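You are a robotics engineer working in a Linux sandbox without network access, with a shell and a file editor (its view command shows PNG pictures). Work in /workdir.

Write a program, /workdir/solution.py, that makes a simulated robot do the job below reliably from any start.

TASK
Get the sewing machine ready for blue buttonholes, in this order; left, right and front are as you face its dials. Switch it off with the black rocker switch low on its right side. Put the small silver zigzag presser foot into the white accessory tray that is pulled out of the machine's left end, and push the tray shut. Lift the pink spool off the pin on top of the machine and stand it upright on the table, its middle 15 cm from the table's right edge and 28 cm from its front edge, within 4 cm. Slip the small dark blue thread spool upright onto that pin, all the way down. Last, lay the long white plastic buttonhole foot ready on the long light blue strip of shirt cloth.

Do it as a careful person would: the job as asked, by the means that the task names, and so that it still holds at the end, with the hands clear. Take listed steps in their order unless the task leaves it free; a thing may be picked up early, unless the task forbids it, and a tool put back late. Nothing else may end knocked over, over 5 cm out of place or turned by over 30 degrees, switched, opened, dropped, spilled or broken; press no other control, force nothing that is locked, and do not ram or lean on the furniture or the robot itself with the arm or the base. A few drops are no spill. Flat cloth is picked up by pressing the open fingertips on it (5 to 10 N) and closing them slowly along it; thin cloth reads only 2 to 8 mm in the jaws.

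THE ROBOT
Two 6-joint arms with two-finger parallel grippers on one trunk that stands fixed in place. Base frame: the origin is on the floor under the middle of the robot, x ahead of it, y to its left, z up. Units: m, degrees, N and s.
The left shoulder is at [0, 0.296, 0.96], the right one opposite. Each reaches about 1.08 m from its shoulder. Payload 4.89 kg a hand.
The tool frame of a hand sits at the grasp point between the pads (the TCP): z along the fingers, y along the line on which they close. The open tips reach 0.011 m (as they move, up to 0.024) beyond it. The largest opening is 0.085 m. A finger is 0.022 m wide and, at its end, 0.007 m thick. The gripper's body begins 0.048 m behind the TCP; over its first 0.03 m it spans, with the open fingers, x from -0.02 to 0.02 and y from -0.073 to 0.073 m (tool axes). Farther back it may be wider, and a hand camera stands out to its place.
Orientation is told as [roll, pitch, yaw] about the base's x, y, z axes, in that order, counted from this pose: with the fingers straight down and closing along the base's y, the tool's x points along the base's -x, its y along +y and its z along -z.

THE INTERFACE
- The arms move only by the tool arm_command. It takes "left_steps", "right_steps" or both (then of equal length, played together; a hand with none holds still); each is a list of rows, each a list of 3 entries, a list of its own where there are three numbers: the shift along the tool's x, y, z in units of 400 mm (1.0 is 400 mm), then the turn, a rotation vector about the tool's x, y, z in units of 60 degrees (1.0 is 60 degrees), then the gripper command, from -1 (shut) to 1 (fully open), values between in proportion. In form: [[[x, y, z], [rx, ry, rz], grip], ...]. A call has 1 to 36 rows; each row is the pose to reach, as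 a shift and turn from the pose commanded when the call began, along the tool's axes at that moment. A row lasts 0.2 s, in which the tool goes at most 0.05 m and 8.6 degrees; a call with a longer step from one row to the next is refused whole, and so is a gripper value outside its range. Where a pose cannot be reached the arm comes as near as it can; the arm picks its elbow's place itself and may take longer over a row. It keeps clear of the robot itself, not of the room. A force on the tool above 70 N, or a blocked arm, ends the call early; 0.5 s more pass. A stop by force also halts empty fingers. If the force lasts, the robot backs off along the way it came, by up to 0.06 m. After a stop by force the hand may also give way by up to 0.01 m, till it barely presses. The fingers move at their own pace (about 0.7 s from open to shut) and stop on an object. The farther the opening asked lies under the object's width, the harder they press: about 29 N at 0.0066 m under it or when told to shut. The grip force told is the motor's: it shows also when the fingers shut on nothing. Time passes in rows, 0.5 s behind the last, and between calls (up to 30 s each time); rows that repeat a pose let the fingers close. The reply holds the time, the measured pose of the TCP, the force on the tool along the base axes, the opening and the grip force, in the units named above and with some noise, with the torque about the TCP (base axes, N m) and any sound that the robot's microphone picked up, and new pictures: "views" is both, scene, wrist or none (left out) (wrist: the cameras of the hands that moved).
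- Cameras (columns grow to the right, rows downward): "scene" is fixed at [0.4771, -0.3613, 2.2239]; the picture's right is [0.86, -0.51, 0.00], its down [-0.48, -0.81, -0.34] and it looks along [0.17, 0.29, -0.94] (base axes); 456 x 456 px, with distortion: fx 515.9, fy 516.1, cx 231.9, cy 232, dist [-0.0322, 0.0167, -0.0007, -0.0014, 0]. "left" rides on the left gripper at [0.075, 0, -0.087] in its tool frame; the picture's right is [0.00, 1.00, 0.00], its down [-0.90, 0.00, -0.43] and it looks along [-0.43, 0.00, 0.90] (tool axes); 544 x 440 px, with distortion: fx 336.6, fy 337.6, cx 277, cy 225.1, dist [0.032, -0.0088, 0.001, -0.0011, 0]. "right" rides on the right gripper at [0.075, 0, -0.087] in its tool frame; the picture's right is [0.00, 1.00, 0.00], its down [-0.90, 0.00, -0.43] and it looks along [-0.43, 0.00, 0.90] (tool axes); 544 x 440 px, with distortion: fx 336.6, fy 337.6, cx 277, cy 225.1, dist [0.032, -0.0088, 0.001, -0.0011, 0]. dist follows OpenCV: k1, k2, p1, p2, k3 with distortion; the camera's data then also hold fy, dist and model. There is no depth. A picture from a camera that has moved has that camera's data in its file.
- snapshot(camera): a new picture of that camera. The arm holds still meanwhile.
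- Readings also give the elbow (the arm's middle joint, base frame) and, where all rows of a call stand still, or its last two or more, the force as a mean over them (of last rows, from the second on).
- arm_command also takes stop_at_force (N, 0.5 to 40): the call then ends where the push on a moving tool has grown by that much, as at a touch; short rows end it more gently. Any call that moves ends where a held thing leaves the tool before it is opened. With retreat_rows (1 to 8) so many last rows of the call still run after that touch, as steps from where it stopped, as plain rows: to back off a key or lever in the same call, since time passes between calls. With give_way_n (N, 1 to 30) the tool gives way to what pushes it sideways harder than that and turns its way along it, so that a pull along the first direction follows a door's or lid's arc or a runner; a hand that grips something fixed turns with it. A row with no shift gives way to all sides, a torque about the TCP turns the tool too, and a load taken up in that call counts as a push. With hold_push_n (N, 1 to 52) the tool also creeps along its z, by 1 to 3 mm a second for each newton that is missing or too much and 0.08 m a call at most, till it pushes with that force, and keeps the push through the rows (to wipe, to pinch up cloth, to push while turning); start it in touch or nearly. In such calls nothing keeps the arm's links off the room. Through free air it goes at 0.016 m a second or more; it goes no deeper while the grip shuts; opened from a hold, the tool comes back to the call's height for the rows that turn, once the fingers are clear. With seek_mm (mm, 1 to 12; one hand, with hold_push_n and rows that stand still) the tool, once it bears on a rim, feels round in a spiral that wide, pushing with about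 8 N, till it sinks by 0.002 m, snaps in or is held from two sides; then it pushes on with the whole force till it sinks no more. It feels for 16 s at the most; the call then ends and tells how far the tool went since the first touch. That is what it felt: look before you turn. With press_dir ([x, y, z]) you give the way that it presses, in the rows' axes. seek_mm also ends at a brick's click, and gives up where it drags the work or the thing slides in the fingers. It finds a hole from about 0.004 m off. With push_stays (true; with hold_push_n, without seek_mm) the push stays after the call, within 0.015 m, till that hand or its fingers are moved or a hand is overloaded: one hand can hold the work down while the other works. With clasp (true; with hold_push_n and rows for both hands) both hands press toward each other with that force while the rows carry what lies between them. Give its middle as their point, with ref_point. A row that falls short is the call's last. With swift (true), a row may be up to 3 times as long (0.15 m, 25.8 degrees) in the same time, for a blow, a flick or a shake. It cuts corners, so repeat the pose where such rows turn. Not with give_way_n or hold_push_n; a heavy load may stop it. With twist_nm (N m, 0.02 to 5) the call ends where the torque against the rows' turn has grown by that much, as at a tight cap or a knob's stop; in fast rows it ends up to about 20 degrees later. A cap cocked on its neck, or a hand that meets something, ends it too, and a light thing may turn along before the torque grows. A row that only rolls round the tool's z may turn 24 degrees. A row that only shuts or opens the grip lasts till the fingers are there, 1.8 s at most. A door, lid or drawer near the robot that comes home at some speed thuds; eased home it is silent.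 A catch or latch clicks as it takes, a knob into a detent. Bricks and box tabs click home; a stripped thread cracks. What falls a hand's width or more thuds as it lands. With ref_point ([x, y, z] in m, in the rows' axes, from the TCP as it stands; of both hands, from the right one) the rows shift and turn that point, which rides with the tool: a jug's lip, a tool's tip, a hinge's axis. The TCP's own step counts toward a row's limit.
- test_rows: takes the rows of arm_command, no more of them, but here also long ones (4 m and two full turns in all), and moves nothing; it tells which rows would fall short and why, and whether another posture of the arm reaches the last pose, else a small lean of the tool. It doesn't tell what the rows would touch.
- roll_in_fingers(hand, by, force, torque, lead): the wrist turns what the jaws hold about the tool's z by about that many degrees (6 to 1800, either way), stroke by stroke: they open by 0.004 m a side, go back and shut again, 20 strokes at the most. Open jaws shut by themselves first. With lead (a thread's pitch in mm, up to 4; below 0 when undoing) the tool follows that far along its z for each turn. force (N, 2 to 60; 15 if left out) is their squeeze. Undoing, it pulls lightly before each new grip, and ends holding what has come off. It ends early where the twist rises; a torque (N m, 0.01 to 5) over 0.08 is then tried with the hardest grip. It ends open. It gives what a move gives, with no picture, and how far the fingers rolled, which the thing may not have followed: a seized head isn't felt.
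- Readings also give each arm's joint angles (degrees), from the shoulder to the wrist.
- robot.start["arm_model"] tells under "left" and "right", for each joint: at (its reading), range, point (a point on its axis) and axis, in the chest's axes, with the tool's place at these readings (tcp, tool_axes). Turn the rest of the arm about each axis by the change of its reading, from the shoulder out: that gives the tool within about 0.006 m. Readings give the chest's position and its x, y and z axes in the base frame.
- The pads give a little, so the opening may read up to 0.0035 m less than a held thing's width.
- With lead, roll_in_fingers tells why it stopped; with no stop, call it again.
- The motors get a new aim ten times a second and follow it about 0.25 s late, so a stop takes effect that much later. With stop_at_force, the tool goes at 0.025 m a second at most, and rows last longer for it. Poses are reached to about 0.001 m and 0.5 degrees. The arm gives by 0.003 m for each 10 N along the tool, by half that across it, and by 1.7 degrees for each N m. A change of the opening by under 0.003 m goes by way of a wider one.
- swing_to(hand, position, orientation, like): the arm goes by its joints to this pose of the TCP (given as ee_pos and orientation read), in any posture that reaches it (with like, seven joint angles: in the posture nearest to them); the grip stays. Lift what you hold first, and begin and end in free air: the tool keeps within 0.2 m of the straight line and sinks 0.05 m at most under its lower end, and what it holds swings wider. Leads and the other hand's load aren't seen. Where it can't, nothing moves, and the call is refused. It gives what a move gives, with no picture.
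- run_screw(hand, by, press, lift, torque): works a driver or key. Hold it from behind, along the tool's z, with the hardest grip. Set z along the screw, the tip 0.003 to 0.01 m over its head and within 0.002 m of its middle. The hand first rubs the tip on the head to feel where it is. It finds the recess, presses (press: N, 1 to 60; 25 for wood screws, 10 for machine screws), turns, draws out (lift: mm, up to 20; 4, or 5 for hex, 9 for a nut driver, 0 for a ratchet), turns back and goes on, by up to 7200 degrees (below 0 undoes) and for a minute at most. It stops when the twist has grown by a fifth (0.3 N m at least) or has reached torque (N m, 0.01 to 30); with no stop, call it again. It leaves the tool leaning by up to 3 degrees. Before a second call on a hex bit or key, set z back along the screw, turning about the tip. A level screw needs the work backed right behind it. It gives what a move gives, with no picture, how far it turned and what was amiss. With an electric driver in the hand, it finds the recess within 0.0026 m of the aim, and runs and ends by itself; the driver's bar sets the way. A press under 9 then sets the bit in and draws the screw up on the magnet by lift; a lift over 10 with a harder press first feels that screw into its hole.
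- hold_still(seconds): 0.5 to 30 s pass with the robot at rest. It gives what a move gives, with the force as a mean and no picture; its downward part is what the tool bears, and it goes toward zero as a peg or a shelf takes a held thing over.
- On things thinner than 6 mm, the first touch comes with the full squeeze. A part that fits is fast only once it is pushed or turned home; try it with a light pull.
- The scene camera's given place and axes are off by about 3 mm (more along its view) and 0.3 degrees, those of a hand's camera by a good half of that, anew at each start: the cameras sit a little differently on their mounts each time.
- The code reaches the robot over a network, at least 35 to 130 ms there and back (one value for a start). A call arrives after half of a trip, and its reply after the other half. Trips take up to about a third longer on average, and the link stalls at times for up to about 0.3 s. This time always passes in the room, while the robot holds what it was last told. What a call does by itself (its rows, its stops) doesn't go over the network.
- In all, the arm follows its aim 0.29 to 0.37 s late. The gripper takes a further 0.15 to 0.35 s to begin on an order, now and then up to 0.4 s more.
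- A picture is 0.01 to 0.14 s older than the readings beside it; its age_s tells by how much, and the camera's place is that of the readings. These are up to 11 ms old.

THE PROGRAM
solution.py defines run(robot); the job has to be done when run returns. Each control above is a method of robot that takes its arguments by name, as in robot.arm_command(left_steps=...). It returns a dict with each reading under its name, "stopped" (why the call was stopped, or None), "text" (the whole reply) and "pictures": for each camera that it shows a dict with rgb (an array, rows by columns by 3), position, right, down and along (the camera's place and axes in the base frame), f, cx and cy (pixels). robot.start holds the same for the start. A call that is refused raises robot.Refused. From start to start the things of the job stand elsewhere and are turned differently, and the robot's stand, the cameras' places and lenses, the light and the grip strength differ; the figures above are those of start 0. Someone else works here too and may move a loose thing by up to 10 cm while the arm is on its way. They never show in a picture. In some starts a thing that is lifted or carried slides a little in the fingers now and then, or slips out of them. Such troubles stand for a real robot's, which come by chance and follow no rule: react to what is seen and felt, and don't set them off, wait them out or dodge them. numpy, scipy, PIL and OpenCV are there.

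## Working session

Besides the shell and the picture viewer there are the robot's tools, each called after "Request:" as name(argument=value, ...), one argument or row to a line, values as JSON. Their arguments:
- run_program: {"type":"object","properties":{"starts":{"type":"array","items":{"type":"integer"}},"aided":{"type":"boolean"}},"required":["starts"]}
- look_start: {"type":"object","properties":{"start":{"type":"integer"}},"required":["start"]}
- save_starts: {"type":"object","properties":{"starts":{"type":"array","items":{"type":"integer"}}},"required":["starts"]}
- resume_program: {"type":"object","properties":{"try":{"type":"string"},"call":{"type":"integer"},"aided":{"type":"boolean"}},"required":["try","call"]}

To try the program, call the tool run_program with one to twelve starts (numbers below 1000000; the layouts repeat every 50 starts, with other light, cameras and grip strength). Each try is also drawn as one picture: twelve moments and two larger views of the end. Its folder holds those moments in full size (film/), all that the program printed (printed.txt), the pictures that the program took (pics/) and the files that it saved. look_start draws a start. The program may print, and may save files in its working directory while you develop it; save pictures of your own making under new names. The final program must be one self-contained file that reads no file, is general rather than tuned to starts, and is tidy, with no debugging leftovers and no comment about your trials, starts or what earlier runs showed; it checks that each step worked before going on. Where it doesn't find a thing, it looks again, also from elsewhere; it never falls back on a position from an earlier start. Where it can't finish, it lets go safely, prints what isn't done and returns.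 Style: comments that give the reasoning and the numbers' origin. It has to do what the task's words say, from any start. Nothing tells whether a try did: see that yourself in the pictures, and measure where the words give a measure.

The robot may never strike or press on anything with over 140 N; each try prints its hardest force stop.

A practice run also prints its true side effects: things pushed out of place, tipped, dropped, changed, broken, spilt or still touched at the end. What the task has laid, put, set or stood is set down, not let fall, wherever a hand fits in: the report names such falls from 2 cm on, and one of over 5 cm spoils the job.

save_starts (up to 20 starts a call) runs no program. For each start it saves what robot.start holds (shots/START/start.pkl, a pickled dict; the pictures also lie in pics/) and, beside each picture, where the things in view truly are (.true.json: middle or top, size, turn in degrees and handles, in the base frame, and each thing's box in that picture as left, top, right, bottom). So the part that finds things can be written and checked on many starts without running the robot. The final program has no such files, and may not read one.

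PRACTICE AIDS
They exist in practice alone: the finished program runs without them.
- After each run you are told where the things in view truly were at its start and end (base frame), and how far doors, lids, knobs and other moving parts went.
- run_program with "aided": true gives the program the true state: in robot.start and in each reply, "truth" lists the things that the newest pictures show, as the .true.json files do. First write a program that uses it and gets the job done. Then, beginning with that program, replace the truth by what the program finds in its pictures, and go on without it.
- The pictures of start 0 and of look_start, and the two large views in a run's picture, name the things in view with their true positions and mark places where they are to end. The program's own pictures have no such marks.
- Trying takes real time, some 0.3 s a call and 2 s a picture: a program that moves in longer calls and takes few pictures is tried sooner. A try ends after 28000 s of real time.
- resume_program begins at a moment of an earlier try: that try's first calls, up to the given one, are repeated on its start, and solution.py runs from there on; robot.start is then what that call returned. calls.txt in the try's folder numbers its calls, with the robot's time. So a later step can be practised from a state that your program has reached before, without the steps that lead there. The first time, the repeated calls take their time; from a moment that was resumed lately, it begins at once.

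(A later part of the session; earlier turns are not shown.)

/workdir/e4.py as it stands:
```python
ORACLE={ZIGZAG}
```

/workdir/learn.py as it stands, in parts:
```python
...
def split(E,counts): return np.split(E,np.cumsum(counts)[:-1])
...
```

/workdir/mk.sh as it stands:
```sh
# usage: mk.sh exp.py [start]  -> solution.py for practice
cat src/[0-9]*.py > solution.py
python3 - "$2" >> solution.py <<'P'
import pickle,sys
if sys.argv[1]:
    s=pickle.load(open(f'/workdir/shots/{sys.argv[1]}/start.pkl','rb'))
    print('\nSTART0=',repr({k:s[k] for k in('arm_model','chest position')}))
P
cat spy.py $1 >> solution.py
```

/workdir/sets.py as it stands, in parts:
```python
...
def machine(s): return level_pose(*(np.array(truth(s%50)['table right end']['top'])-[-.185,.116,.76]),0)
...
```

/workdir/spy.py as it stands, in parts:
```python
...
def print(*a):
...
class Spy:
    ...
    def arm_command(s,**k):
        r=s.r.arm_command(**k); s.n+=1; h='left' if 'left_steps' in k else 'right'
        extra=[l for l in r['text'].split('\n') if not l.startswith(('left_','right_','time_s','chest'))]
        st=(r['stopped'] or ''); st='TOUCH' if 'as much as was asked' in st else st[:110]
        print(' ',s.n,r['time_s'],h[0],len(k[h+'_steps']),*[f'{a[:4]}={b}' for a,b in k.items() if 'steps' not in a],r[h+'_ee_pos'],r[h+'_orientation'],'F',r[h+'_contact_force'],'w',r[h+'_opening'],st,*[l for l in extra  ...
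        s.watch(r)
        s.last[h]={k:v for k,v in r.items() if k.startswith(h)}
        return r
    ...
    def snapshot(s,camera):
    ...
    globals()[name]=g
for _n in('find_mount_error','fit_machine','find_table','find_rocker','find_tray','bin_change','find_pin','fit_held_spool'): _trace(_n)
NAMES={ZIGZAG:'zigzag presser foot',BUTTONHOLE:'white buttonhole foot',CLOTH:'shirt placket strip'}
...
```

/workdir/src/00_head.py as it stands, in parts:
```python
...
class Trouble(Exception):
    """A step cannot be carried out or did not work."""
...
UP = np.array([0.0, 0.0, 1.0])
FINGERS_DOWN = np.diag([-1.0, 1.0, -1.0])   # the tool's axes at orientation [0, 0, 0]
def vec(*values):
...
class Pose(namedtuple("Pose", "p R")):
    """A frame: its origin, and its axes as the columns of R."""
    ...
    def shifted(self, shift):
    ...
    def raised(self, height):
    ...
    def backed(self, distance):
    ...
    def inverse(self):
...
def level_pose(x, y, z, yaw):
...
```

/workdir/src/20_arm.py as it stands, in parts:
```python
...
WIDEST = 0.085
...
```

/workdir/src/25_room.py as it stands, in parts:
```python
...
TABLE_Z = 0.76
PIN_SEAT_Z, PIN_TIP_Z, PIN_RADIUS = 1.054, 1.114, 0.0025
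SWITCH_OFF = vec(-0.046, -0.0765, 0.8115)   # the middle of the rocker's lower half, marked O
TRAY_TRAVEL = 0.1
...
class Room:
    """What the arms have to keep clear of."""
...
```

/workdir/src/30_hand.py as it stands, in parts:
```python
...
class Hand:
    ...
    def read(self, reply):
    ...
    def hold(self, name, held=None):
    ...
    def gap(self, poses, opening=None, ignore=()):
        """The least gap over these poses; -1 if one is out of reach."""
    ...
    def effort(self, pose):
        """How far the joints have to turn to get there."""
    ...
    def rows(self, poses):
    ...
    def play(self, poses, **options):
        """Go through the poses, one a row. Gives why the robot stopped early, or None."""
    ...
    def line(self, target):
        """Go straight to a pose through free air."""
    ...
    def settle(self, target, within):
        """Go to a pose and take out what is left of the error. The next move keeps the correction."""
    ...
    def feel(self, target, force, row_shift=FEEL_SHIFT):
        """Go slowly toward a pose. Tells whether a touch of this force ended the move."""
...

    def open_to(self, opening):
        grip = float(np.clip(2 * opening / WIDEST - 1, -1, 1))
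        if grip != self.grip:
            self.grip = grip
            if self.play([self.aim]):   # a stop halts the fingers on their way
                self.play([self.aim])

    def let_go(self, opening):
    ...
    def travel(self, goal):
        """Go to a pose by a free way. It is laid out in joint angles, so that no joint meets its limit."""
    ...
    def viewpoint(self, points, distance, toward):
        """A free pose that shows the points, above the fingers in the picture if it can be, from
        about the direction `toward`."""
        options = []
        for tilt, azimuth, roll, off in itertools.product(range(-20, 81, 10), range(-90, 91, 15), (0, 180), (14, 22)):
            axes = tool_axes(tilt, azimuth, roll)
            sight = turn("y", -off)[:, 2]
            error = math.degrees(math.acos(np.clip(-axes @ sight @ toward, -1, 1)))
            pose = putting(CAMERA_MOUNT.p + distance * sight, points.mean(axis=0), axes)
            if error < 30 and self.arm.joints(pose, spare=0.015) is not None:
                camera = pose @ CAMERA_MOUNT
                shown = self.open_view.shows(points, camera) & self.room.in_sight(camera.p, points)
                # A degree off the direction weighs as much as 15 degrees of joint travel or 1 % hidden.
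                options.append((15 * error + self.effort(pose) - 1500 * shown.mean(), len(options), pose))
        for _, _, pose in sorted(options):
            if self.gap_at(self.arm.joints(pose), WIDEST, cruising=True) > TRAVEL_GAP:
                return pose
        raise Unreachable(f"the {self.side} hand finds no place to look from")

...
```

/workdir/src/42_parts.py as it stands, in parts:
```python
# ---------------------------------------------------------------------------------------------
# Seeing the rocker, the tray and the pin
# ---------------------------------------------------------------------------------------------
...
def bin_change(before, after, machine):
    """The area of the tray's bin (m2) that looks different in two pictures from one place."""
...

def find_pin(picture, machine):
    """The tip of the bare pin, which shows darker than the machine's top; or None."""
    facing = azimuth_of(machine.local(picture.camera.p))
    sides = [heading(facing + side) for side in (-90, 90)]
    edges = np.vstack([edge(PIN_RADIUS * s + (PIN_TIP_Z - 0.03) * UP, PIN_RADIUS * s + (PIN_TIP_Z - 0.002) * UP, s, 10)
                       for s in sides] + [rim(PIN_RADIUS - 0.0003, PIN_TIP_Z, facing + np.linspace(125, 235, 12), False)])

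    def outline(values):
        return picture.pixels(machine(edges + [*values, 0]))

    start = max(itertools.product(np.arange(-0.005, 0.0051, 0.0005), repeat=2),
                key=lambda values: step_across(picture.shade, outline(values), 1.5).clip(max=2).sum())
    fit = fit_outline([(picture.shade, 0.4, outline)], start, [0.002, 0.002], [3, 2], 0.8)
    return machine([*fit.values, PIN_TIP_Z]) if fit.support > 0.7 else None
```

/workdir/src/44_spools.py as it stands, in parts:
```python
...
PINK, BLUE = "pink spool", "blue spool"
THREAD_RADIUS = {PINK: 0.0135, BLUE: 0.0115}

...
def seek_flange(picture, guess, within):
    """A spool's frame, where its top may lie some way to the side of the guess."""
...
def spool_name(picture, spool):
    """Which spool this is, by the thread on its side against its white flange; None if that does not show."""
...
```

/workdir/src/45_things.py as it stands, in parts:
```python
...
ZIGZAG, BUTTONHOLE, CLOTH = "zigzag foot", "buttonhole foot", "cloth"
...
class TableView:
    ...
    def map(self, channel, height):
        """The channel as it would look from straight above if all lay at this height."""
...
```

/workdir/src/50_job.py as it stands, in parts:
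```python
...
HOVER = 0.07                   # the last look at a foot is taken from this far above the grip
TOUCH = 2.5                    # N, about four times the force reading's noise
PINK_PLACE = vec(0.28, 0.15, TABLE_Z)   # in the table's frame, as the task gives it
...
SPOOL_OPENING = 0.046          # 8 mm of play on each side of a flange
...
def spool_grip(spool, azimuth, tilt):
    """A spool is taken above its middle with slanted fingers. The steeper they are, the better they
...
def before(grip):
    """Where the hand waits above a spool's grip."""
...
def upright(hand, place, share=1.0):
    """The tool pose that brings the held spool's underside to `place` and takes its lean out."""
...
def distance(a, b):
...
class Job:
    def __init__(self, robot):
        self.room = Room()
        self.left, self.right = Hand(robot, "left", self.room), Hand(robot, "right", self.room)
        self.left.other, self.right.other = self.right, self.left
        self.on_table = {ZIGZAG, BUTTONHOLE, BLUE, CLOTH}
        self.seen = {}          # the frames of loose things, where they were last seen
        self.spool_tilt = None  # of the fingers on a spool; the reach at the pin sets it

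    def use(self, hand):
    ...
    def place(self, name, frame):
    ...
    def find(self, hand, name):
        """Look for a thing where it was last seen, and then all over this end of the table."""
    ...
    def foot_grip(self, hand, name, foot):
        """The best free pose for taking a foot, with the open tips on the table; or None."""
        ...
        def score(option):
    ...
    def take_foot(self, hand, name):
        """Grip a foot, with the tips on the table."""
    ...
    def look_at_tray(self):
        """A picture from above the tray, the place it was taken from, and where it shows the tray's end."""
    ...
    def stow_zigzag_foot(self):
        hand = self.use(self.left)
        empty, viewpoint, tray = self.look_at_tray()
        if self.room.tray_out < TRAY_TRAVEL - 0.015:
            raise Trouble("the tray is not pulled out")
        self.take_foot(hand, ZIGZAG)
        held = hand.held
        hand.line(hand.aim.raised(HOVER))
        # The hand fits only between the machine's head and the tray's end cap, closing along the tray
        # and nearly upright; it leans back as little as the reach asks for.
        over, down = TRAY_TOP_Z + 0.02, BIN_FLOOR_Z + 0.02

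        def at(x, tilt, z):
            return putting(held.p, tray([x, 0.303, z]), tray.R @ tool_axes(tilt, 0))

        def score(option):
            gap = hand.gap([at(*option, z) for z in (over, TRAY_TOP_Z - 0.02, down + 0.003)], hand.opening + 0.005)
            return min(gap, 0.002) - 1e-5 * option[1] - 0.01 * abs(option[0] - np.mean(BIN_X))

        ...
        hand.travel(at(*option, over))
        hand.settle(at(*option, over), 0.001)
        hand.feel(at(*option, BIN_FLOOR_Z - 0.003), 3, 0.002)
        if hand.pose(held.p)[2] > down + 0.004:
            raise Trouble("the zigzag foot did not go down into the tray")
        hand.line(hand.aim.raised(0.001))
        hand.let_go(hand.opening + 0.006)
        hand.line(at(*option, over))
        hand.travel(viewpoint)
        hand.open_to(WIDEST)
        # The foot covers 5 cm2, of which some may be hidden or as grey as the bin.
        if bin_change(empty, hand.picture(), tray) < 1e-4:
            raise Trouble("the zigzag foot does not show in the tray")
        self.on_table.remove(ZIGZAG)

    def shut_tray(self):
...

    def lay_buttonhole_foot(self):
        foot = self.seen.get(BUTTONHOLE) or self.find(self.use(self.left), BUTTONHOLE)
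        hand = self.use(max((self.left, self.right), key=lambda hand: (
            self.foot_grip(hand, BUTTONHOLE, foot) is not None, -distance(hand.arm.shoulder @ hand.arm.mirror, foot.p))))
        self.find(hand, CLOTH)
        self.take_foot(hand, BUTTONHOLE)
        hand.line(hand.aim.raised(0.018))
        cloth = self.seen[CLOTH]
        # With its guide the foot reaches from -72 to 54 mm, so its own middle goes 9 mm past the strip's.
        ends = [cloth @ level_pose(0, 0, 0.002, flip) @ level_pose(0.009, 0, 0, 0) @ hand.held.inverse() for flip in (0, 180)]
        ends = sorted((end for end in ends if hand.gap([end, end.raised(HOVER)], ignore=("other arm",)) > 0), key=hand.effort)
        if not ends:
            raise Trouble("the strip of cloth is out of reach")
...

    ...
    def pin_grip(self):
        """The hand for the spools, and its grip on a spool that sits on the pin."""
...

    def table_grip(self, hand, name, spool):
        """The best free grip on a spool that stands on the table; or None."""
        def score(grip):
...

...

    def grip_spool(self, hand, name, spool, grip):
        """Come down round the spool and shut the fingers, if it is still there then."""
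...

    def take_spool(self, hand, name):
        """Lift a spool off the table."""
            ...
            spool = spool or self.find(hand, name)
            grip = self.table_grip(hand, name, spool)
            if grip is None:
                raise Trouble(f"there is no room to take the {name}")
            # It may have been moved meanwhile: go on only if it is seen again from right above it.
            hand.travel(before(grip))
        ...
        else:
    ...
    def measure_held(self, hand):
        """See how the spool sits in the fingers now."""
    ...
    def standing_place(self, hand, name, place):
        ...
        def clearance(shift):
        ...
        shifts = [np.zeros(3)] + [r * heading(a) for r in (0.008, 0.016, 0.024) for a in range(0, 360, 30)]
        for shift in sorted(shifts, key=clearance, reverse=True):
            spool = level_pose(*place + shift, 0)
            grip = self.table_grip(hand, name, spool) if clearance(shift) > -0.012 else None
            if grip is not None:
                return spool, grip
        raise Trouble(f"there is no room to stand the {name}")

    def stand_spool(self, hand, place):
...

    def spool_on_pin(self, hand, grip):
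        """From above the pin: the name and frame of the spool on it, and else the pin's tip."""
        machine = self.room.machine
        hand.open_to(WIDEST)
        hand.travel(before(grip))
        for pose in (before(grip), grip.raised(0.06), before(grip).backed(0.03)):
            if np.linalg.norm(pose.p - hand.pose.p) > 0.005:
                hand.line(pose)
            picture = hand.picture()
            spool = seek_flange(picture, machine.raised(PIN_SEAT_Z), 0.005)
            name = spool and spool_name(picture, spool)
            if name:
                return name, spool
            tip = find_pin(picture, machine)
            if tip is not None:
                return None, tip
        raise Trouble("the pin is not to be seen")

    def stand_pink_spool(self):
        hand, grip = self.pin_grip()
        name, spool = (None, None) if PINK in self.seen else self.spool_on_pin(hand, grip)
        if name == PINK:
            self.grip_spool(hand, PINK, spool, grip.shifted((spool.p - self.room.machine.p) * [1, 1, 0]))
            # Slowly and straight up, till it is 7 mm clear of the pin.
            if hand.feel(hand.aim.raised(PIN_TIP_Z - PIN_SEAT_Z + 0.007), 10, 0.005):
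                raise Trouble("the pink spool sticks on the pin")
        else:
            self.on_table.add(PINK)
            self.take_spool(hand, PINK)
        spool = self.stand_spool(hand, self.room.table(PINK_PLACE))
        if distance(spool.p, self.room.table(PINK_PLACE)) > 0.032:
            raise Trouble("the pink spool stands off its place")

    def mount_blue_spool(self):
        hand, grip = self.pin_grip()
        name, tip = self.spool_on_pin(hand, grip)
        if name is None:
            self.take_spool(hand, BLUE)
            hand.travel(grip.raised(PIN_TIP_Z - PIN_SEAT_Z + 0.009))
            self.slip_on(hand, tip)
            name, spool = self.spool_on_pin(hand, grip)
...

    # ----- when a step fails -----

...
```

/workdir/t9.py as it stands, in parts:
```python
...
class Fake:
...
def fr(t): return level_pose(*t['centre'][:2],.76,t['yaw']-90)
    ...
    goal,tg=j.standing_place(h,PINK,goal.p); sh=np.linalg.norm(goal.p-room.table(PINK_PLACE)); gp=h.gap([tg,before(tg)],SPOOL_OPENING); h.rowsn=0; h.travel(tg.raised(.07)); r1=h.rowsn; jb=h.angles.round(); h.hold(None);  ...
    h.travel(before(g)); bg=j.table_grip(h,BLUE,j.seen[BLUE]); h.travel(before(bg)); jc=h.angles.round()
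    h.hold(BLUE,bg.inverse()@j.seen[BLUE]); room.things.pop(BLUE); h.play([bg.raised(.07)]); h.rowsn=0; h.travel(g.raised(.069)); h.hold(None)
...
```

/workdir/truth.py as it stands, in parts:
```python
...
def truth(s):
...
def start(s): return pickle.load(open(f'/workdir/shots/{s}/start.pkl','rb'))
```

View /workdir/v/a.png

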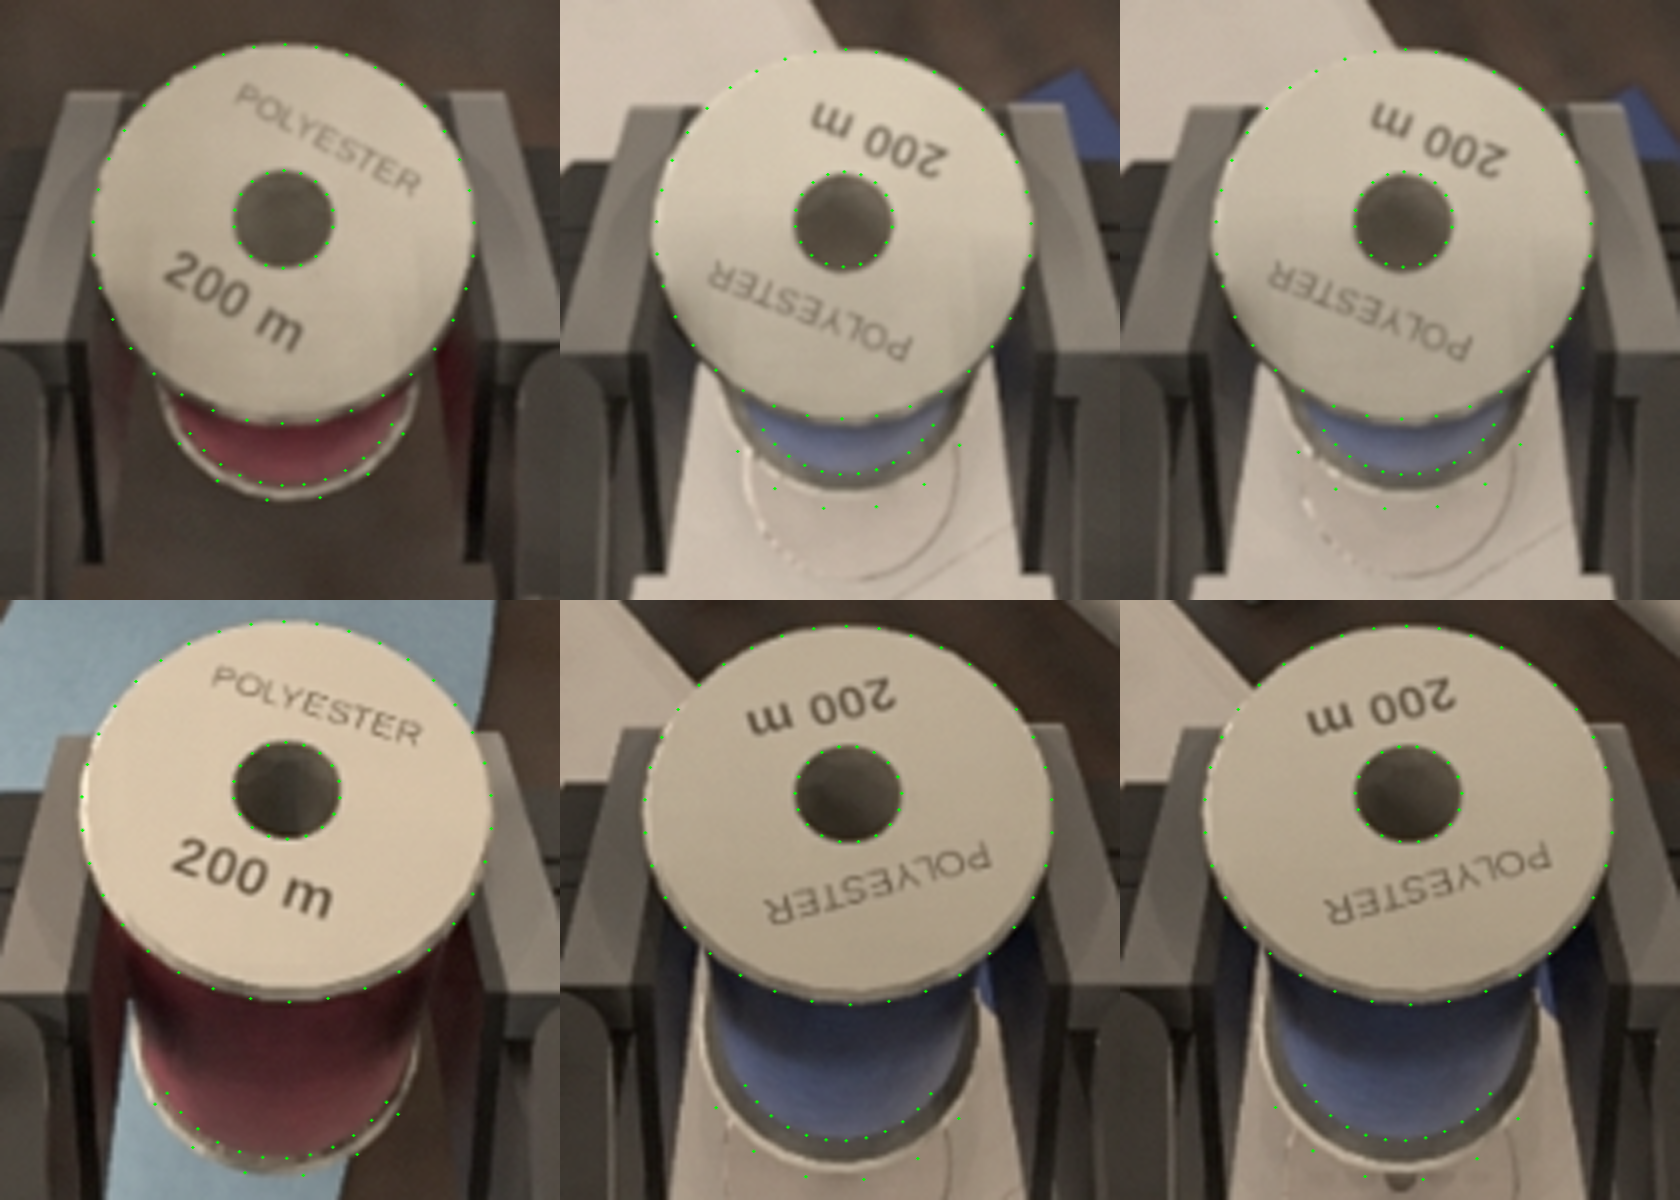

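```bash
cd /workdir && sed -i 's/THREAD_RADIUS = {PINK: 0.0135, BLUE: 0.0115}/THREAD_RADIUS = {PINK: 0.0138, BLUE: 0.0124}/' src/44_spools.py && cat > t12.py <<'E'
exec(open('t9.py').read().split('for s in map')[0])
for s in map(int,sys.argv[1:]) if sys.argv[1:] else range(50):
    T=truth(s); j=Job(Fake(start(s))); room=j.room; M=room.machine=machine(s); room.table=M.shifted(vec(-.515,-.074,0)); room.tray_out=0
    j.place(PINK,level_pose(*room.table(PINK_PLACE),0)); foot=fr(T['white buttonhole foot']); cloth=M@level_pose(-.438,.141,.76,90)
    out=[]
    for h in (j.left,j.right):
        g=j.foot_grip(h,BUTTONHOLE,foot)
        if g is None: out.append(None); continue
        h.opening=.021; h.hold(BUTTONHOLE,g.inverse()@foot)
        ends = [cloth @ level_pose(0, 0, 0.002, flip) @ level_pose(0.009, 0, 0, 0) @ h.held.inverse() for flip in (0, 180)]
        out.append([int(1000*h.gap([e,e.raised(HOVER)],ignore=('other arm',))) for e in ends]); h.hold(None)
    print(s,M.p[:2].round(2),out,end=' | ')
print(j.left.arm.limits)
E
python3 t12.py
cat > e6.py <<'E'
def run(robot):
    r=Spy(robot); side='right'
    r.start['pictures']=robot.snapshot(camera=side)['pictures']
    h=Hand(r,side,Room()); h.grip=-1
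    def down(): return (h.aim.R.T@-UP).tolist()
    def show():
        r.snapshot(camera=side); print('',[(t['centre'],t['tilt']) for t in r.now if t['name']=='thread spool' and t['centre'][2]>1])
    top=h.aim
    for off,push in (((.0025,0,0),3),((0,.003,0),5),((-.003,-.002,0),3),((0,0,0),3)):
        h.settle(top.shifted(vec(*off)-.005*UP),.001); show()
        h.feel(h.aim.raised(-.012),2.5,.001)
        rep=r.arm_command(**h.rows([h.aim]*3),hold_push_n=push,seek_mm=5,press_dir=down())
        print('',rep['stopped'],[l for l in rep['text'].split('\n') if not l.startswith(('left_','right_','time_s','chest'))])
        h.read(rep); h.aim=h.pose; show()
        h.line(Pose(h.aim.p*[1,1,0]+top.p*[0,0,1],h.aim.R))
E
bash mk.sh e6.py 38
```

```text
0 [ 1.02 -0.18] [[38, 38], [38, 38]] | 1 [ 0.87 -0.03] [[38, 38], [38, 38]] | 2 [0.82 0.02] [[38, 38], [38, 38]] | 3 [0.92 0.12] [[38, 38], None] | 4 [ 0.82 -0.03] [[38, 38], [38, 38]] | 5 [0.82 0.02] [[38, 38], [38, 38]] | 6 [ 0.77 -0.03] [[38, 38], [38, 38]] | 7 [ 0.87 -0.03] [[38, 38], [38, 38]] | 8 [ 0.87 -0.03] [[38, 38], [38, 38]] | 9 [ 1.02 -0.18] [[38, 38], [38, 38]] | 10 [ 0.77 -0.03] [[38, 38], [38, 38]] | 11 [ 0.87 -0.13] [[38, 38], [38, 38]] | 12 [ 0.77 -0.03] [[38, 38], [38, 38]] | 13 [0.92 0.02] [[38, 38], [38, 38]] | 14 [ 0.77 -0.03] [[38, 38], [38, 38]] | 15 [ 0.87 -0.03] [[38, 38], [38, 38]] | 16 [ 0.92 -0.08] [[38, 38], [38, 38]] | 17 [ 0.87 -0.03] [[38, 38], [38, 38]] | 18 [ 0.97 -0.03] [[38, 38], [38, 38]] | 19 [ 0.77 -0.13] [[38, 38], [38, 38]] | 20 [ 0.77 -0.23] [[38, 38], [38, 38]] | 21 [1.02 0.02] [[38, 38], None] | 22 [ 0.87 -0.08] [[38, 38], [38, 38]] | 23 [ 0.82 -0.08] [[38, 38], [38, 38]] | 24 [0.77 0.07] [[38, 38], [38, 38]] | 25 [ 1.02 -0.18] [[38, 38], [38, 38]] | 26 [ 0.97 -0.13] [[38, 38], [38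, 38]] | 27 [ 1.02 -0.18] [[38, 38], [38, 38]] | 28 [0.92 0.12] [[38, 38], None] | 29 [ 0.82 -0.18] [[38, 38], [38, 38]] | 30 [ 0.87 -0.03] [[38, 38], [38, 38]] | 31 [ 0.97 -0.13] [[38, 38], [38, 38]] | 32 [0.92 0.12] [[38, 38], None] | 33 [ 0.87 -0.08] [[38, 38], [38, 38]] | 34 [ 0.77 -0.13] [[38, 38], [38, 38]] | 35 [0.92 0.02] [[38, 38], [38, 38]] | 36 [0.92 0.02] [[38, 38], [38, 38]] | 37 [ 0.92 -0.08] [[38, 38], [38, 38]] | 38 [0.77 0.17] [[-1000, -1000], [38, 38]] | 39 [0.82 0.02] [[38, 38], [38, 38]] | 40 [ 0.87 -0.03] [[38, 38], [38, 38]] | 41 [ 0.82 -0.08] [[38, 38], [38, 38]] | 42 [ 0.87 -0.08] [[38, 38], [38, 38]] | 43 [ 0.92 -0.08] [[38, 38], [38, 38]] | 44 [0.87 0.02] [[38, 38], [38, 38]] | 45 [0.82 0.02] [[38, 38], [38, 38]] | 46 [0.82 0.02] [[38, 38], [38, 38]] | 47 [ 0.77 -0.13] [[38, 38], [38, 38]] | 48 [ 0.82 -0.08] [[38, 38], [38, 38]] | 49 [ 0.77 -0.03] [[38, 38], [38, 38]] | [[-170.  170.]
 [ -95.  112.]
 [   2.  164.]
 [ -66.  273.]
 [-170.  125.]
 [-175.  175.]]
```

Request:
resume_program(
  try="014_start38",
  call=116,
  aided=true,
)

```text
start 38: the program ran to its end; ended at 343 s after 32 calls; force stops 0; side effects: spool blue is still touched; picture: runs/015_start38/film.png
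truly, at the start (base frame, m): power switch middle [0.724, 0.101, 0.818], turned to 12.0 degrees (shut -12.0, open 12.0); zigzag presser foot middle [0.521, 0.4, 0.763], turned 67.0 degrees; accessory tray middle [0.721, 0.504, 0.812], slid to 0.1 (shut 0.0, open 0.1); thread spool middle [0.77, 0.174, 1.081], turned -59.0 degrees; table right end top [0.585, 0.29, 0.76], turned -90.0 degrees; thread spool middle [0.553, 0.197, 0.787], turned 178.0 degrees; spool pin top [0.77, 0.174, 1.054], turned -90.0 degrees; white buttonhole foot middle [0.543, 0.332, 0.764], turned -59.0 degrees; shirt placket strip middle [0.332, 0.315, 0.761]; thread take-up lever middle [0.702, 0.348, 1.025], turned to 0.0 degrees (shut 0.0, open 48.0); thread tension dial middle [0.684, 0.313, 1.008], turned to -0.0 degrees (shut -50.0, open 50.0); reverse key middle [0.687, 0.375, 0.972], slid to -0.0 (shut 0.0, open 0.003); start and stop key middle [0.687, 0.375, 0.946], slid to -0.0 (shut 0.0, open 0.003); winder spindle middle [0.726, 0.144, 1.06], turned to -0.0 degrees (shut 0.0, open 360.0); stitch dial middle [0.681, 0.154, 1.0], turned to -60.0 degrees (shut -100.0, open 100.0); bobbin winder middle [0.726, 0.151, 1.056], slid to 0.0 (shut 0.0, open 0.01)
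truly, at the end (base frame, m): power switch middle [0.724, 0.101, 0.818], turned to -12.0 degrees (shut -12.0, open 12.0); zigzag presser foot middle [0.729, 0.372, 0.796], turned 97.0 degrees; accessory tray top [0.729, 0.362, 0.782], turned -90.0 degrees; accessory tray middle [0.721, 0.404, 0.812], slid to 0.0 (shut 0.0, open 0.1); thread spool middle [0.537, 0.256, 0.787], turned -99.0 degrees; table right end top [0.585, 0.29, 0.76], turned -90.0 degrees; thread spool middle [0.772, 0.174, 1.149], turned 129.0 degrees; spool pin top [0.77, 0.174, 1.054], turned -90.0 degrees; white buttonhole foot middle [0.543, 0.332, 0.764], turned -59.0 degrees; shirt placket strip middle [0.332, 0.315, 0.761]; winder spindle middle [0.726, 0.144, 1.06], turned to 0.0 degrees (shut 0.0, open 360.0); bobbin winder middle [0.726, 0.151, 1.056], slid to 0.0 (shut 0.0, open 0.01); hand wheel middle [0.747, 0.091, 0.998], turned to -0.0 degrees (shut 0.0, open 360.0); stitch dial middle [0.681, 0.154, 1.0], turned to -60.0 degrees (shut -100.0, open 100.0); thread tension dial middle [0.684, 0.313, 1.008], turned to -0.0 degrees (shut -50.0, open 50.0); stitch length dial middle [0.681, 0.154, 0.928], turned to 45.0 degrees (shut -90.0, open 90.0)
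truly, parts that move: power switch turns from -12 (shut) to 12 (open) degrees: 12 at the start, -12 to 12 on the way, -12 at the end; accessory tray slides from 0 (shut) to 100 (open) mm: 100 at the start, -0 to 100 on the way, 0 at the end; thread take-up lever turns from 0 (shut) to 48 (open) degrees: 0 at the start, 0 to 0 on the way, 0 at the end; thread tension dial turns from -50 (shut) to 50 (open) degrees: -0 at the start, -0 to -0 on the way, -0 at the end; reverse key slides from 0 (shut) to 3 (open) mm: -0 at the start, -0 to -0 on the way, -0 at the end; start and stop key slides from 0 (shut) to 3 (open) mm: -0 at the start, -0 to -0 on the way, -0 at the end; winder spindle turns from 0 (shut) to 360 (open) degrees: -0 at the start, -0 to -0 on the way, 0 at the end; stitch dial turns from -100 (shut) to 100 (open) degrees: -60 at the start, -60 to -60 on the way, -60 at the end
```

```bash
cd /workdir && sed 's/  */ /g' runs/015_start38/spy.txt | grep -v snapshot | cut -c1-420
```

```text
 1 275.7 r 2 [0.7713, 0.1661, 1.1569] [-0.4, 52.1, -120.2] F [-0.4, -0.3, 0.3] w 0.0286 
 2 276.8 r 2 [0.7708, 0.1678, 1.1581] [-0.4, 52.1, -120.2] F [0.0, 0.6, -0.8] w 0.0286 
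 [([0.774, 0.174, 1.143], 0)]
 4 278.6 r 13 stop=2.5 [0.7708, 0.1674, 1.156] [-0.4, 52.1, -120.3] F [-0.2, -0.2, -1.2] w 0.0286 TOUCH 
 5 290.7 r 3 hold=3 seek=5 pres=[-0.7890840848346906, 0.004288484879076078, 0.6142702304019305] [0.7681, 0.1677, 1.1089] [-0.4, 52.1, -120.2] F [0.3, -0.1, 0.7] w 0.0286 
 None ["right joints allow a turn about the tool's z of: [10.0, -330.0]", 'the right tool went since the first touch: [-0.0028, 0.0006, -0.0471]']
 [([0.772, 0.174, 1.094], 0)]
 7 292.1 r 3 [0.7694, 0.167, 1.1615] [-0.6, 51.9, -120.8] F [-0.1, 0.3, 0.1] w 0.0286 
 8 293.1 r 2 [0.7701, 0.17, 1.1565] [-0.6, 51.9, -120.8] F [-1.2, 0.1, 0.0] w 0.0286 
 9 294.2 r 2 [0.7684, 0.1711, 1.1575] [-0.6, 51.9, -120.3] F [0.7, 0.7, -0.1] w 0.0286 
 [([0.772, 0.178, 1.143], 0)]
 11 295.8 r 13 stop=2.5 [0.768, 0.1704, 1.1559] [-0.6, 51.9, -120.4] F [-1.4, -0.4, 1.1] w 0.0286 TOUCH 
 12 306.3 r 3 hold=5 seek=5 pres=[-0.7869350219613372, 0.00646146647645273, 0.6170020426722131] [0.7665, 0.1675, 1.0964] [0.1, 52.4, -119.8] F [0.3, -1.3, 0.7] w 0.0286 stopped in row 3 (right hand): it sank and bears again, or is held from two sides; the commanded pose is now t 
 stopped in row 3 (right hand): it sank and bears again, or is held from two sides; the commanded pose is now the measured one ["right joints allow a turn about the tool's z of: [20.0, -330.0]", 'the right tool went since the first touch: [-0.0015, -0.0026, -0.0596]', 'stopped in row 3 (right hand): it sank and bears again, or is held from two sides; the commanded pose is now the measured one']
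 [([0.77, 0.174, 1.081], 0)]
 14 307.8 r 4 [0.7666, 0.1675, 1.1626] [0.0, 52.4, -119.8] F [-0.5, 0.0, -0.4] w 0.0286 
 15 308.9 r 2 [0.7662, 0.1665, 1.1578] [-0.8, 51.9, -120.5] F [-0.5, 0.0, 0.9] w 0.0286 
 16 310.2 r 2 [0.766, 0.1642, 1.1572] [0.0, 52.3, -119.8] F [0.5, 0.0, -0.3] w 0.0286 
 17 311.3 r 2 [0.7656, 0.1654, 1.156] [-0.2, 52.2, -120.5] F [1.0, 0.2, -0.2] w 0.0286 
 18 312.4 r 2 [0.767, 0.1658, 1.1588] [-0.7, 51.8, -120.5] F [0.6, 0.5, 1.2] w 0.0286 
 19 313.4 r 2 [0.7652, 0.1654, 1.1572] [-0.7, 51.8, -120.5] F [0.5, -0.5, -0.8] w 0.0286 
 [([0.769, 0.172, 1.142], 1)]
 21 315.0 r 13 stop=2.5 [0.7649, 0.1652, 1.1559] [-0.7, 52.4, -120.5] F [0.4, 0.8, 0.4] w 0.0286 TOUCH 
 22 325.9 r 3 hold=3 seek=5 pres=[-0.7922896433551907, 0.007454143977003775, 0.6100996285605125] [0.7671, 0.1669, 1.1082] [-0.7, 51.3, -120.6] F [0.4, 0.7, 0.6] w 0.0286 
 None ["right joints allow a turn about the tool's z of: [20.0, -330.0]", 'the right tool went since the first touch: [0.0022, 0.0016, -0.0476]']
 [([0.77, 0.173, 1.093], 1)]
 24 327.3 r 3 [0.7671, 0.1659, 1.1616] [-0.7, 51.3, -120.6] F [0.4, 0.5, 0.1] w 0.0286 
 25 328.4 r 2 [0.7678, 0.1661, 1.1572] [-0.7, 52.4, -120.5] F [0.4, -0.4, 0.2] w 0.0286 
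 26 329.4 r 2 [0.769, 0.1676, 1.1574] [0.0, 52.0, -119.9] F [-0.2, 0.9, -0.5] w 0.0286 
 [([0.773, 0.174, 1.143], 0)]
 28 331.4 r 13 stop=2.5 [0.7692, 0.1681, 1.1561] [-0.1, 52.0, -120.0] F [0.4, 0.6, 0.7] w 0.0286 TOUCH 
 29 341.9 r 3 hold=3 seek=5 pres=[-0.7880107536067219, 0.0010745314366765759, 0.6156605376198462] [0.7682, 0.1679, 1.1076] [-0.1, 52.0, -120.0] F [0.7, -0.7, -0.1] w 0.0286 
 None ["right joints allow a turn about the tool's z of: [20.0, -330.0]", 'the right tool went since the first touch: [-0.001, -0.0001, -0.0482]']
 [([0.772, 0.174, 1.093], 0)]
 31 343.2 r 3 [0.7684, 0.1675, 1.1636] [-0.1, 52.0, -120.0] F [0.4, 0.2, -0.7] w 0.0286 
```

```bash
cd /workdir && python3 - <<'E'
p='src/42_parts.py'; s=open(p).read()
s=s[:s.index('def find_pin(')].rstrip()+'\n\n\n'
s=s.replace("Seeing the rocker, the tray and the pin","Seeing the rocker and the tray")
open(p,'w').write(s)
p='src/25_room.py'; s=open(p).read()
s=s.replace("PIN_SEAT_Z, PIN_TIP_Z, PIN_RADIUS = 1.054, 1.114, 0.0025","PIN_SEAT_Z, PIN_TIP_Z = 1.054, 1.114")
open(p,'w').write(s)
p='spy.py'; s=open(p).read()
s=s.replace(",'find_pin'","")
s=s.replace("""*[f'{a[:4]}={b}' for a,b in k.items() if 'steps' not in a]""","""*[f'{a[:4]}={b}' for a,b in k.items() if 'steps' not in a and 'dir' not in a]""")
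open(p,'w').write(s)

p='src/30_hand.py'; s=open(p).read()
s=s.replace('''    def open_to(self, opening):''','''    def seek_down(self):
        """Bear down lightly, feel round for a hole and sink into it."""
        self.play([self.aim] * 3, hold_push_n=4, seek_mm=5, press_dir=(self.aim.R.T @ -UP).tolist())
        self.aim = self.pose

    def open_to(self, opening):''')
open(p,'w').write(s)

p='src/50_job.py'; s=open(p).read()
a=s.index("    def spool_on_pin("); b=s.index("    # ----- when a step fails")
s=s[:a]+'''    def spool_on_pin(self, hand, grip):
        """The name and frame of the spool that shows on the pin, looking from above its grip."""
        hand.open_to(WIDEST)
        hand.travel(before(grip))
        for pose in (before(grip), before(grip).backed(0.03)):
            hand.line(pose)
            picture = hand.picture()
            spool = seek_flange(picture, self.room.machine.raised(PIN_SEAT_Z), 0.005)
            name = spool and spool_name(picture, spool)
            if name:
                return name, spool
        return None, None

    def stand_pink_spool(self):
        hand, grip = self.pin_grip()
        name, spool = (None, None) if PINK in self.seen else self.spool_on_pin(hand, grip)
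        if name == PINK:
            self.grip_spool(hand, PINK, spool, grip.shifted((spool.p - self.room.machine.p) * [1, 1, 0]))
            # Slowly and straight up, till it is 7 mm clear of the pin.
            if hand.feel(hand.aim.raised(PIN_TIP_Z - PIN_SEAT_Z + 0.007), 10, 0.005):
                raise Trouble("the pink spool sticks on the pin")
        else:
            self.on_table.add(PINK)
            self.take_spool(hand, PINK)
        spool = self.stand_spool(hand, self.room.table(PINK_PLACE))
        if distance(spool.p, self.room.table(PINK_PLACE)) > 0.032:
            raise Trouble("the pink spool stands off its place")

    def mount_blue_spool(self):
        hand, grip = self.pin_grip()
        name, spool = (None, None) if BLUE in self.seen else self.spool_on_pin(hand, grip)
        if name is None:
            self.take_spool(hand, BLUE)
            hand.travel(grip.raised(PIN_TIP_Z - PIN_SEAT_Z + 0.009))
            self.slip_on(hand)
            name, spool = self.spool_on_pin(hand, grip)
        if name != BLUE or spool.p[2] > PIN_SEAT_Z + 0.004:
            raise Trouble("the blue spool is not all the way down on the pin")
        self.on_table.remove(BLUE)

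    def slip_on(self, hand):
        """The hole has only 1.4 mm of play round the pin, and the spool can shift in the fingers. So it
        is measured there before each try, and the last millimetres are found by touch."""
        length = PIN_TIP_Z - PIN_SEAT_Z
        for _ in range(3):
            self.measure_held(hand)
            over = upright(hand, self.room.machine([0, 0, PIN_TIP_Z + 0.005]))
            if hand.gap([over, over.raised(-length)], ignore=("pin",)) < -0.005:
                raise Trouble("the blue spool has turned too far in the fingers")
            hand.settle(over, 0.001)
            if hand.feel(over.raised(-0.017), TOUCH, 0.001):
                hand.seek_down()
            if hand.pose(hand.held.p)[2] < PIN_TIP_Z - 0.007:
                break
            hand.line(over)
        else:
            raise Trouble("the blue spool does not find the pin")
        for force in (4, 8):   # rubbing on the pin may end the first push early
            above = hand.pose(hand.held.p)[2] - PIN_SEAT_Z
            if above > 0.002:
                hand.feel(hand.aim.raised(-above - 0.007), force, 0.002)
        hand.let_go(SPOOL_OPENING)
        del self.seen[BLUE]
        hand.line(before(hand.aim))

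'''+s[b:]

a=s.index("    def table_grip("); b=s.index("    def grip_spool(")
s=s[:a]+'''    def table_grips(self, hand, name, spool):
        """The free grips on a spool that stands on the table, each with a score."""
        grips = []
        for azimuth in range(-130, 131, 10):
            grip = spool_grip(spool, azimuth, self.spool_tilt)
            gap = hand.gap([grip, grip.raised(0.05), before(grip)], SPOOL_OPENING, (name,))
            if gap > 0.003:   # a millimetre of room weighs as much as 20 degrees of joint travel
                grips.append((min(gap, 0.012) - 5e-5 * hand.effort(before(grip)), grip))
        return grips

'''+s[b:]
s=s.replace('''            grip = self.table_grip(hand, name, spool)
            if grip is None:
                raise Trouble(f"there is no room to take the {name}")
''','''            grips = self.table_grips(hand, name, spool)
            if not grips:
                raise Trouble(f"there is no room to take the {name}")
            grip = max(grips, key=lambda option: option[0])[1]
''')
s=s.replace('''        for shift in sorted(shifts, key=clearance, reverse=True):
            spool = level_pose(*place + shift, 0)
            grip = self.table_grip(hand, name, spool) if clearance(shift) > -0.012 else None
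            if grip is not None:
                return spool, grip
        raise Trouble(f"there is no room to stand the {name}")
''','''        options = []
        for rank, shift in enumerate(sorted(shifts, key=clearance, reverse=True)):
            if clearance(shift) < -0.012 or (options and rank > 8):
                break
            spool = level_pose(*place + shift, 0)
            options += [(score + 0.3 * clearance(shift), spool, grip) for score, grip in self.table_grips(hand, name, spool)]
        if not options:
            raise Trouble(f"there is no room to stand the {name}")
        return max(options, key=lambda option: option[0])[1:]
''')

a=s.index("    def lay_buttonhole_foot("); b=s.index("        self.take_foot(hand, BUTTONHOLE)")
s=s[:a]+'''    def lay_buttonhole_foot(self):
        foot, cloth = (self.seen.get(name) or self.find(self.use(self.left), name) for name in (BUTTONHOLE, CLOTH))
        hand = self.use(max((self.left, self.right), key=lambda hand: (
            hand.gap([Pose(cloth.p + 0.02 * UP, FINGERS_DOWN)], ignore=("other arm",)) > 0,
            self.foot_grip(hand, BUTTONHOLE, foot) is not None, -distance(hand.arm.shoulder @ hand.arm.mirror, foot.p))))
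        self.find(hand, CLOTH)
'''+s[b:]

s=s.replace('''        hand = self.use(self.left)
        empty, viewpoint, tray = self.look_at_tray()
        if self.room.tray_out < TRAY_TRAVEL - 0.015:
            raise Trouble("the tray is not pulled out")
        self.take_foot(hand, ZIGZAG)
''','''        hand = self.use(self.left)
        if self.empty_tray is None:
            self.empty_tray = self.look_at_tray()
        elif self.foot_in_tray():
            return
        if self.room.tray_out < TRAY_TRAVEL - 0.015:
            raise Trouble("the tray is not pulled out")
        tray = self.empty_tray[2]
        self.take_foot(hand, ZIGZAG)
''')
s=s.replace('''        hand.travel(viewpoint)
        hand.open_to(WIDEST)
        # The foot covers 5 cm2, of which some may be hidden or as grey as the bin.
        if bin_change(empty, hand.picture(), tray) < 1e-4:
            raise Trouble("the zigzag foot does not show in the tray")
        self.on_table.remove(ZIGZAG)
''','''        if not self.foot_in_tray():
            raise Trouble("the zigzag foot does not show in the tray")

    def foot_in_tray(self):
        empty, viewpoint, tray = self.empty_tray
        self.left.travel(viewpoint)
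        self.left.open_to(WIDEST)
        # The foot covers 5 cm2, of which some may be hidden or as grey as the bin.
        if bin_change(empty, self.left.picture(), tray) > 1e-4:
            self.on_table.discard(ZIGZAG)
        return ZIGZAG not in self.on_table
''')
s=s.replace('''        self.spool_tilt = None ''','''        self.empty_tray = None  # what look_at_tray gave before the zigzag foot was fetched
        self.spool_tilt = None ''')
open(p,'w').write(s)
p='t9.py'; s=open(p).read()
s=s.replace("bg=j.table_grip(h,BLUE,j.seen[BLUE])","bg=max(j.table_grips(h,BLUE,j.seen[BLUE]),key=lambda o:o[0])[1]").replace("h.travel(before(g)); bg","bg")
open(p,'w').write(s)
E
bash mk.sh e4.py; (python3 t9.py 7 23 34 > /tmp/a.txt 2>&1 &) ; python3 t9.py 38 40 43; sleep 5; cat /tmp/a.txt
```

```text
38 [0.77 0.17] True [True, True] right 52 8 7 [ 61. 143.  62. 155.] [ 40. 109.] [38. 98.] 19 19 9.3
40 [ 0.87 -0.03] True [True, True] right 52 0 7 [ 68. 146.  62. 156.] [ 58. 151.] [ 54. 145.] 14 14 9.5
43 [ 0.92 -0.08] True [True, True] right 52 0 12 [ 62. 144.  64. 157.] [ 63. 156.] [ 58. 150.] 14 15 7.7
7 [ 0.87 -0.03] True [True, True] right 52 24 14 [ 68. 146.  62. 156.] [ 40. 113.] [ 41. 115.] 16 15 7.8
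23 [ 0.82 -0.08] True [True, True] right 52 16 6 [ 83. 152.  64. 158.] [43. 58.] [49. 42.] 22 23 8.9
34 [ 0.77 -0.13] True [True, True] right 52 8 10 [ 94. 153.  61. 154.] [ 41. 115.] [38. 98.] 14 16 9.0
```

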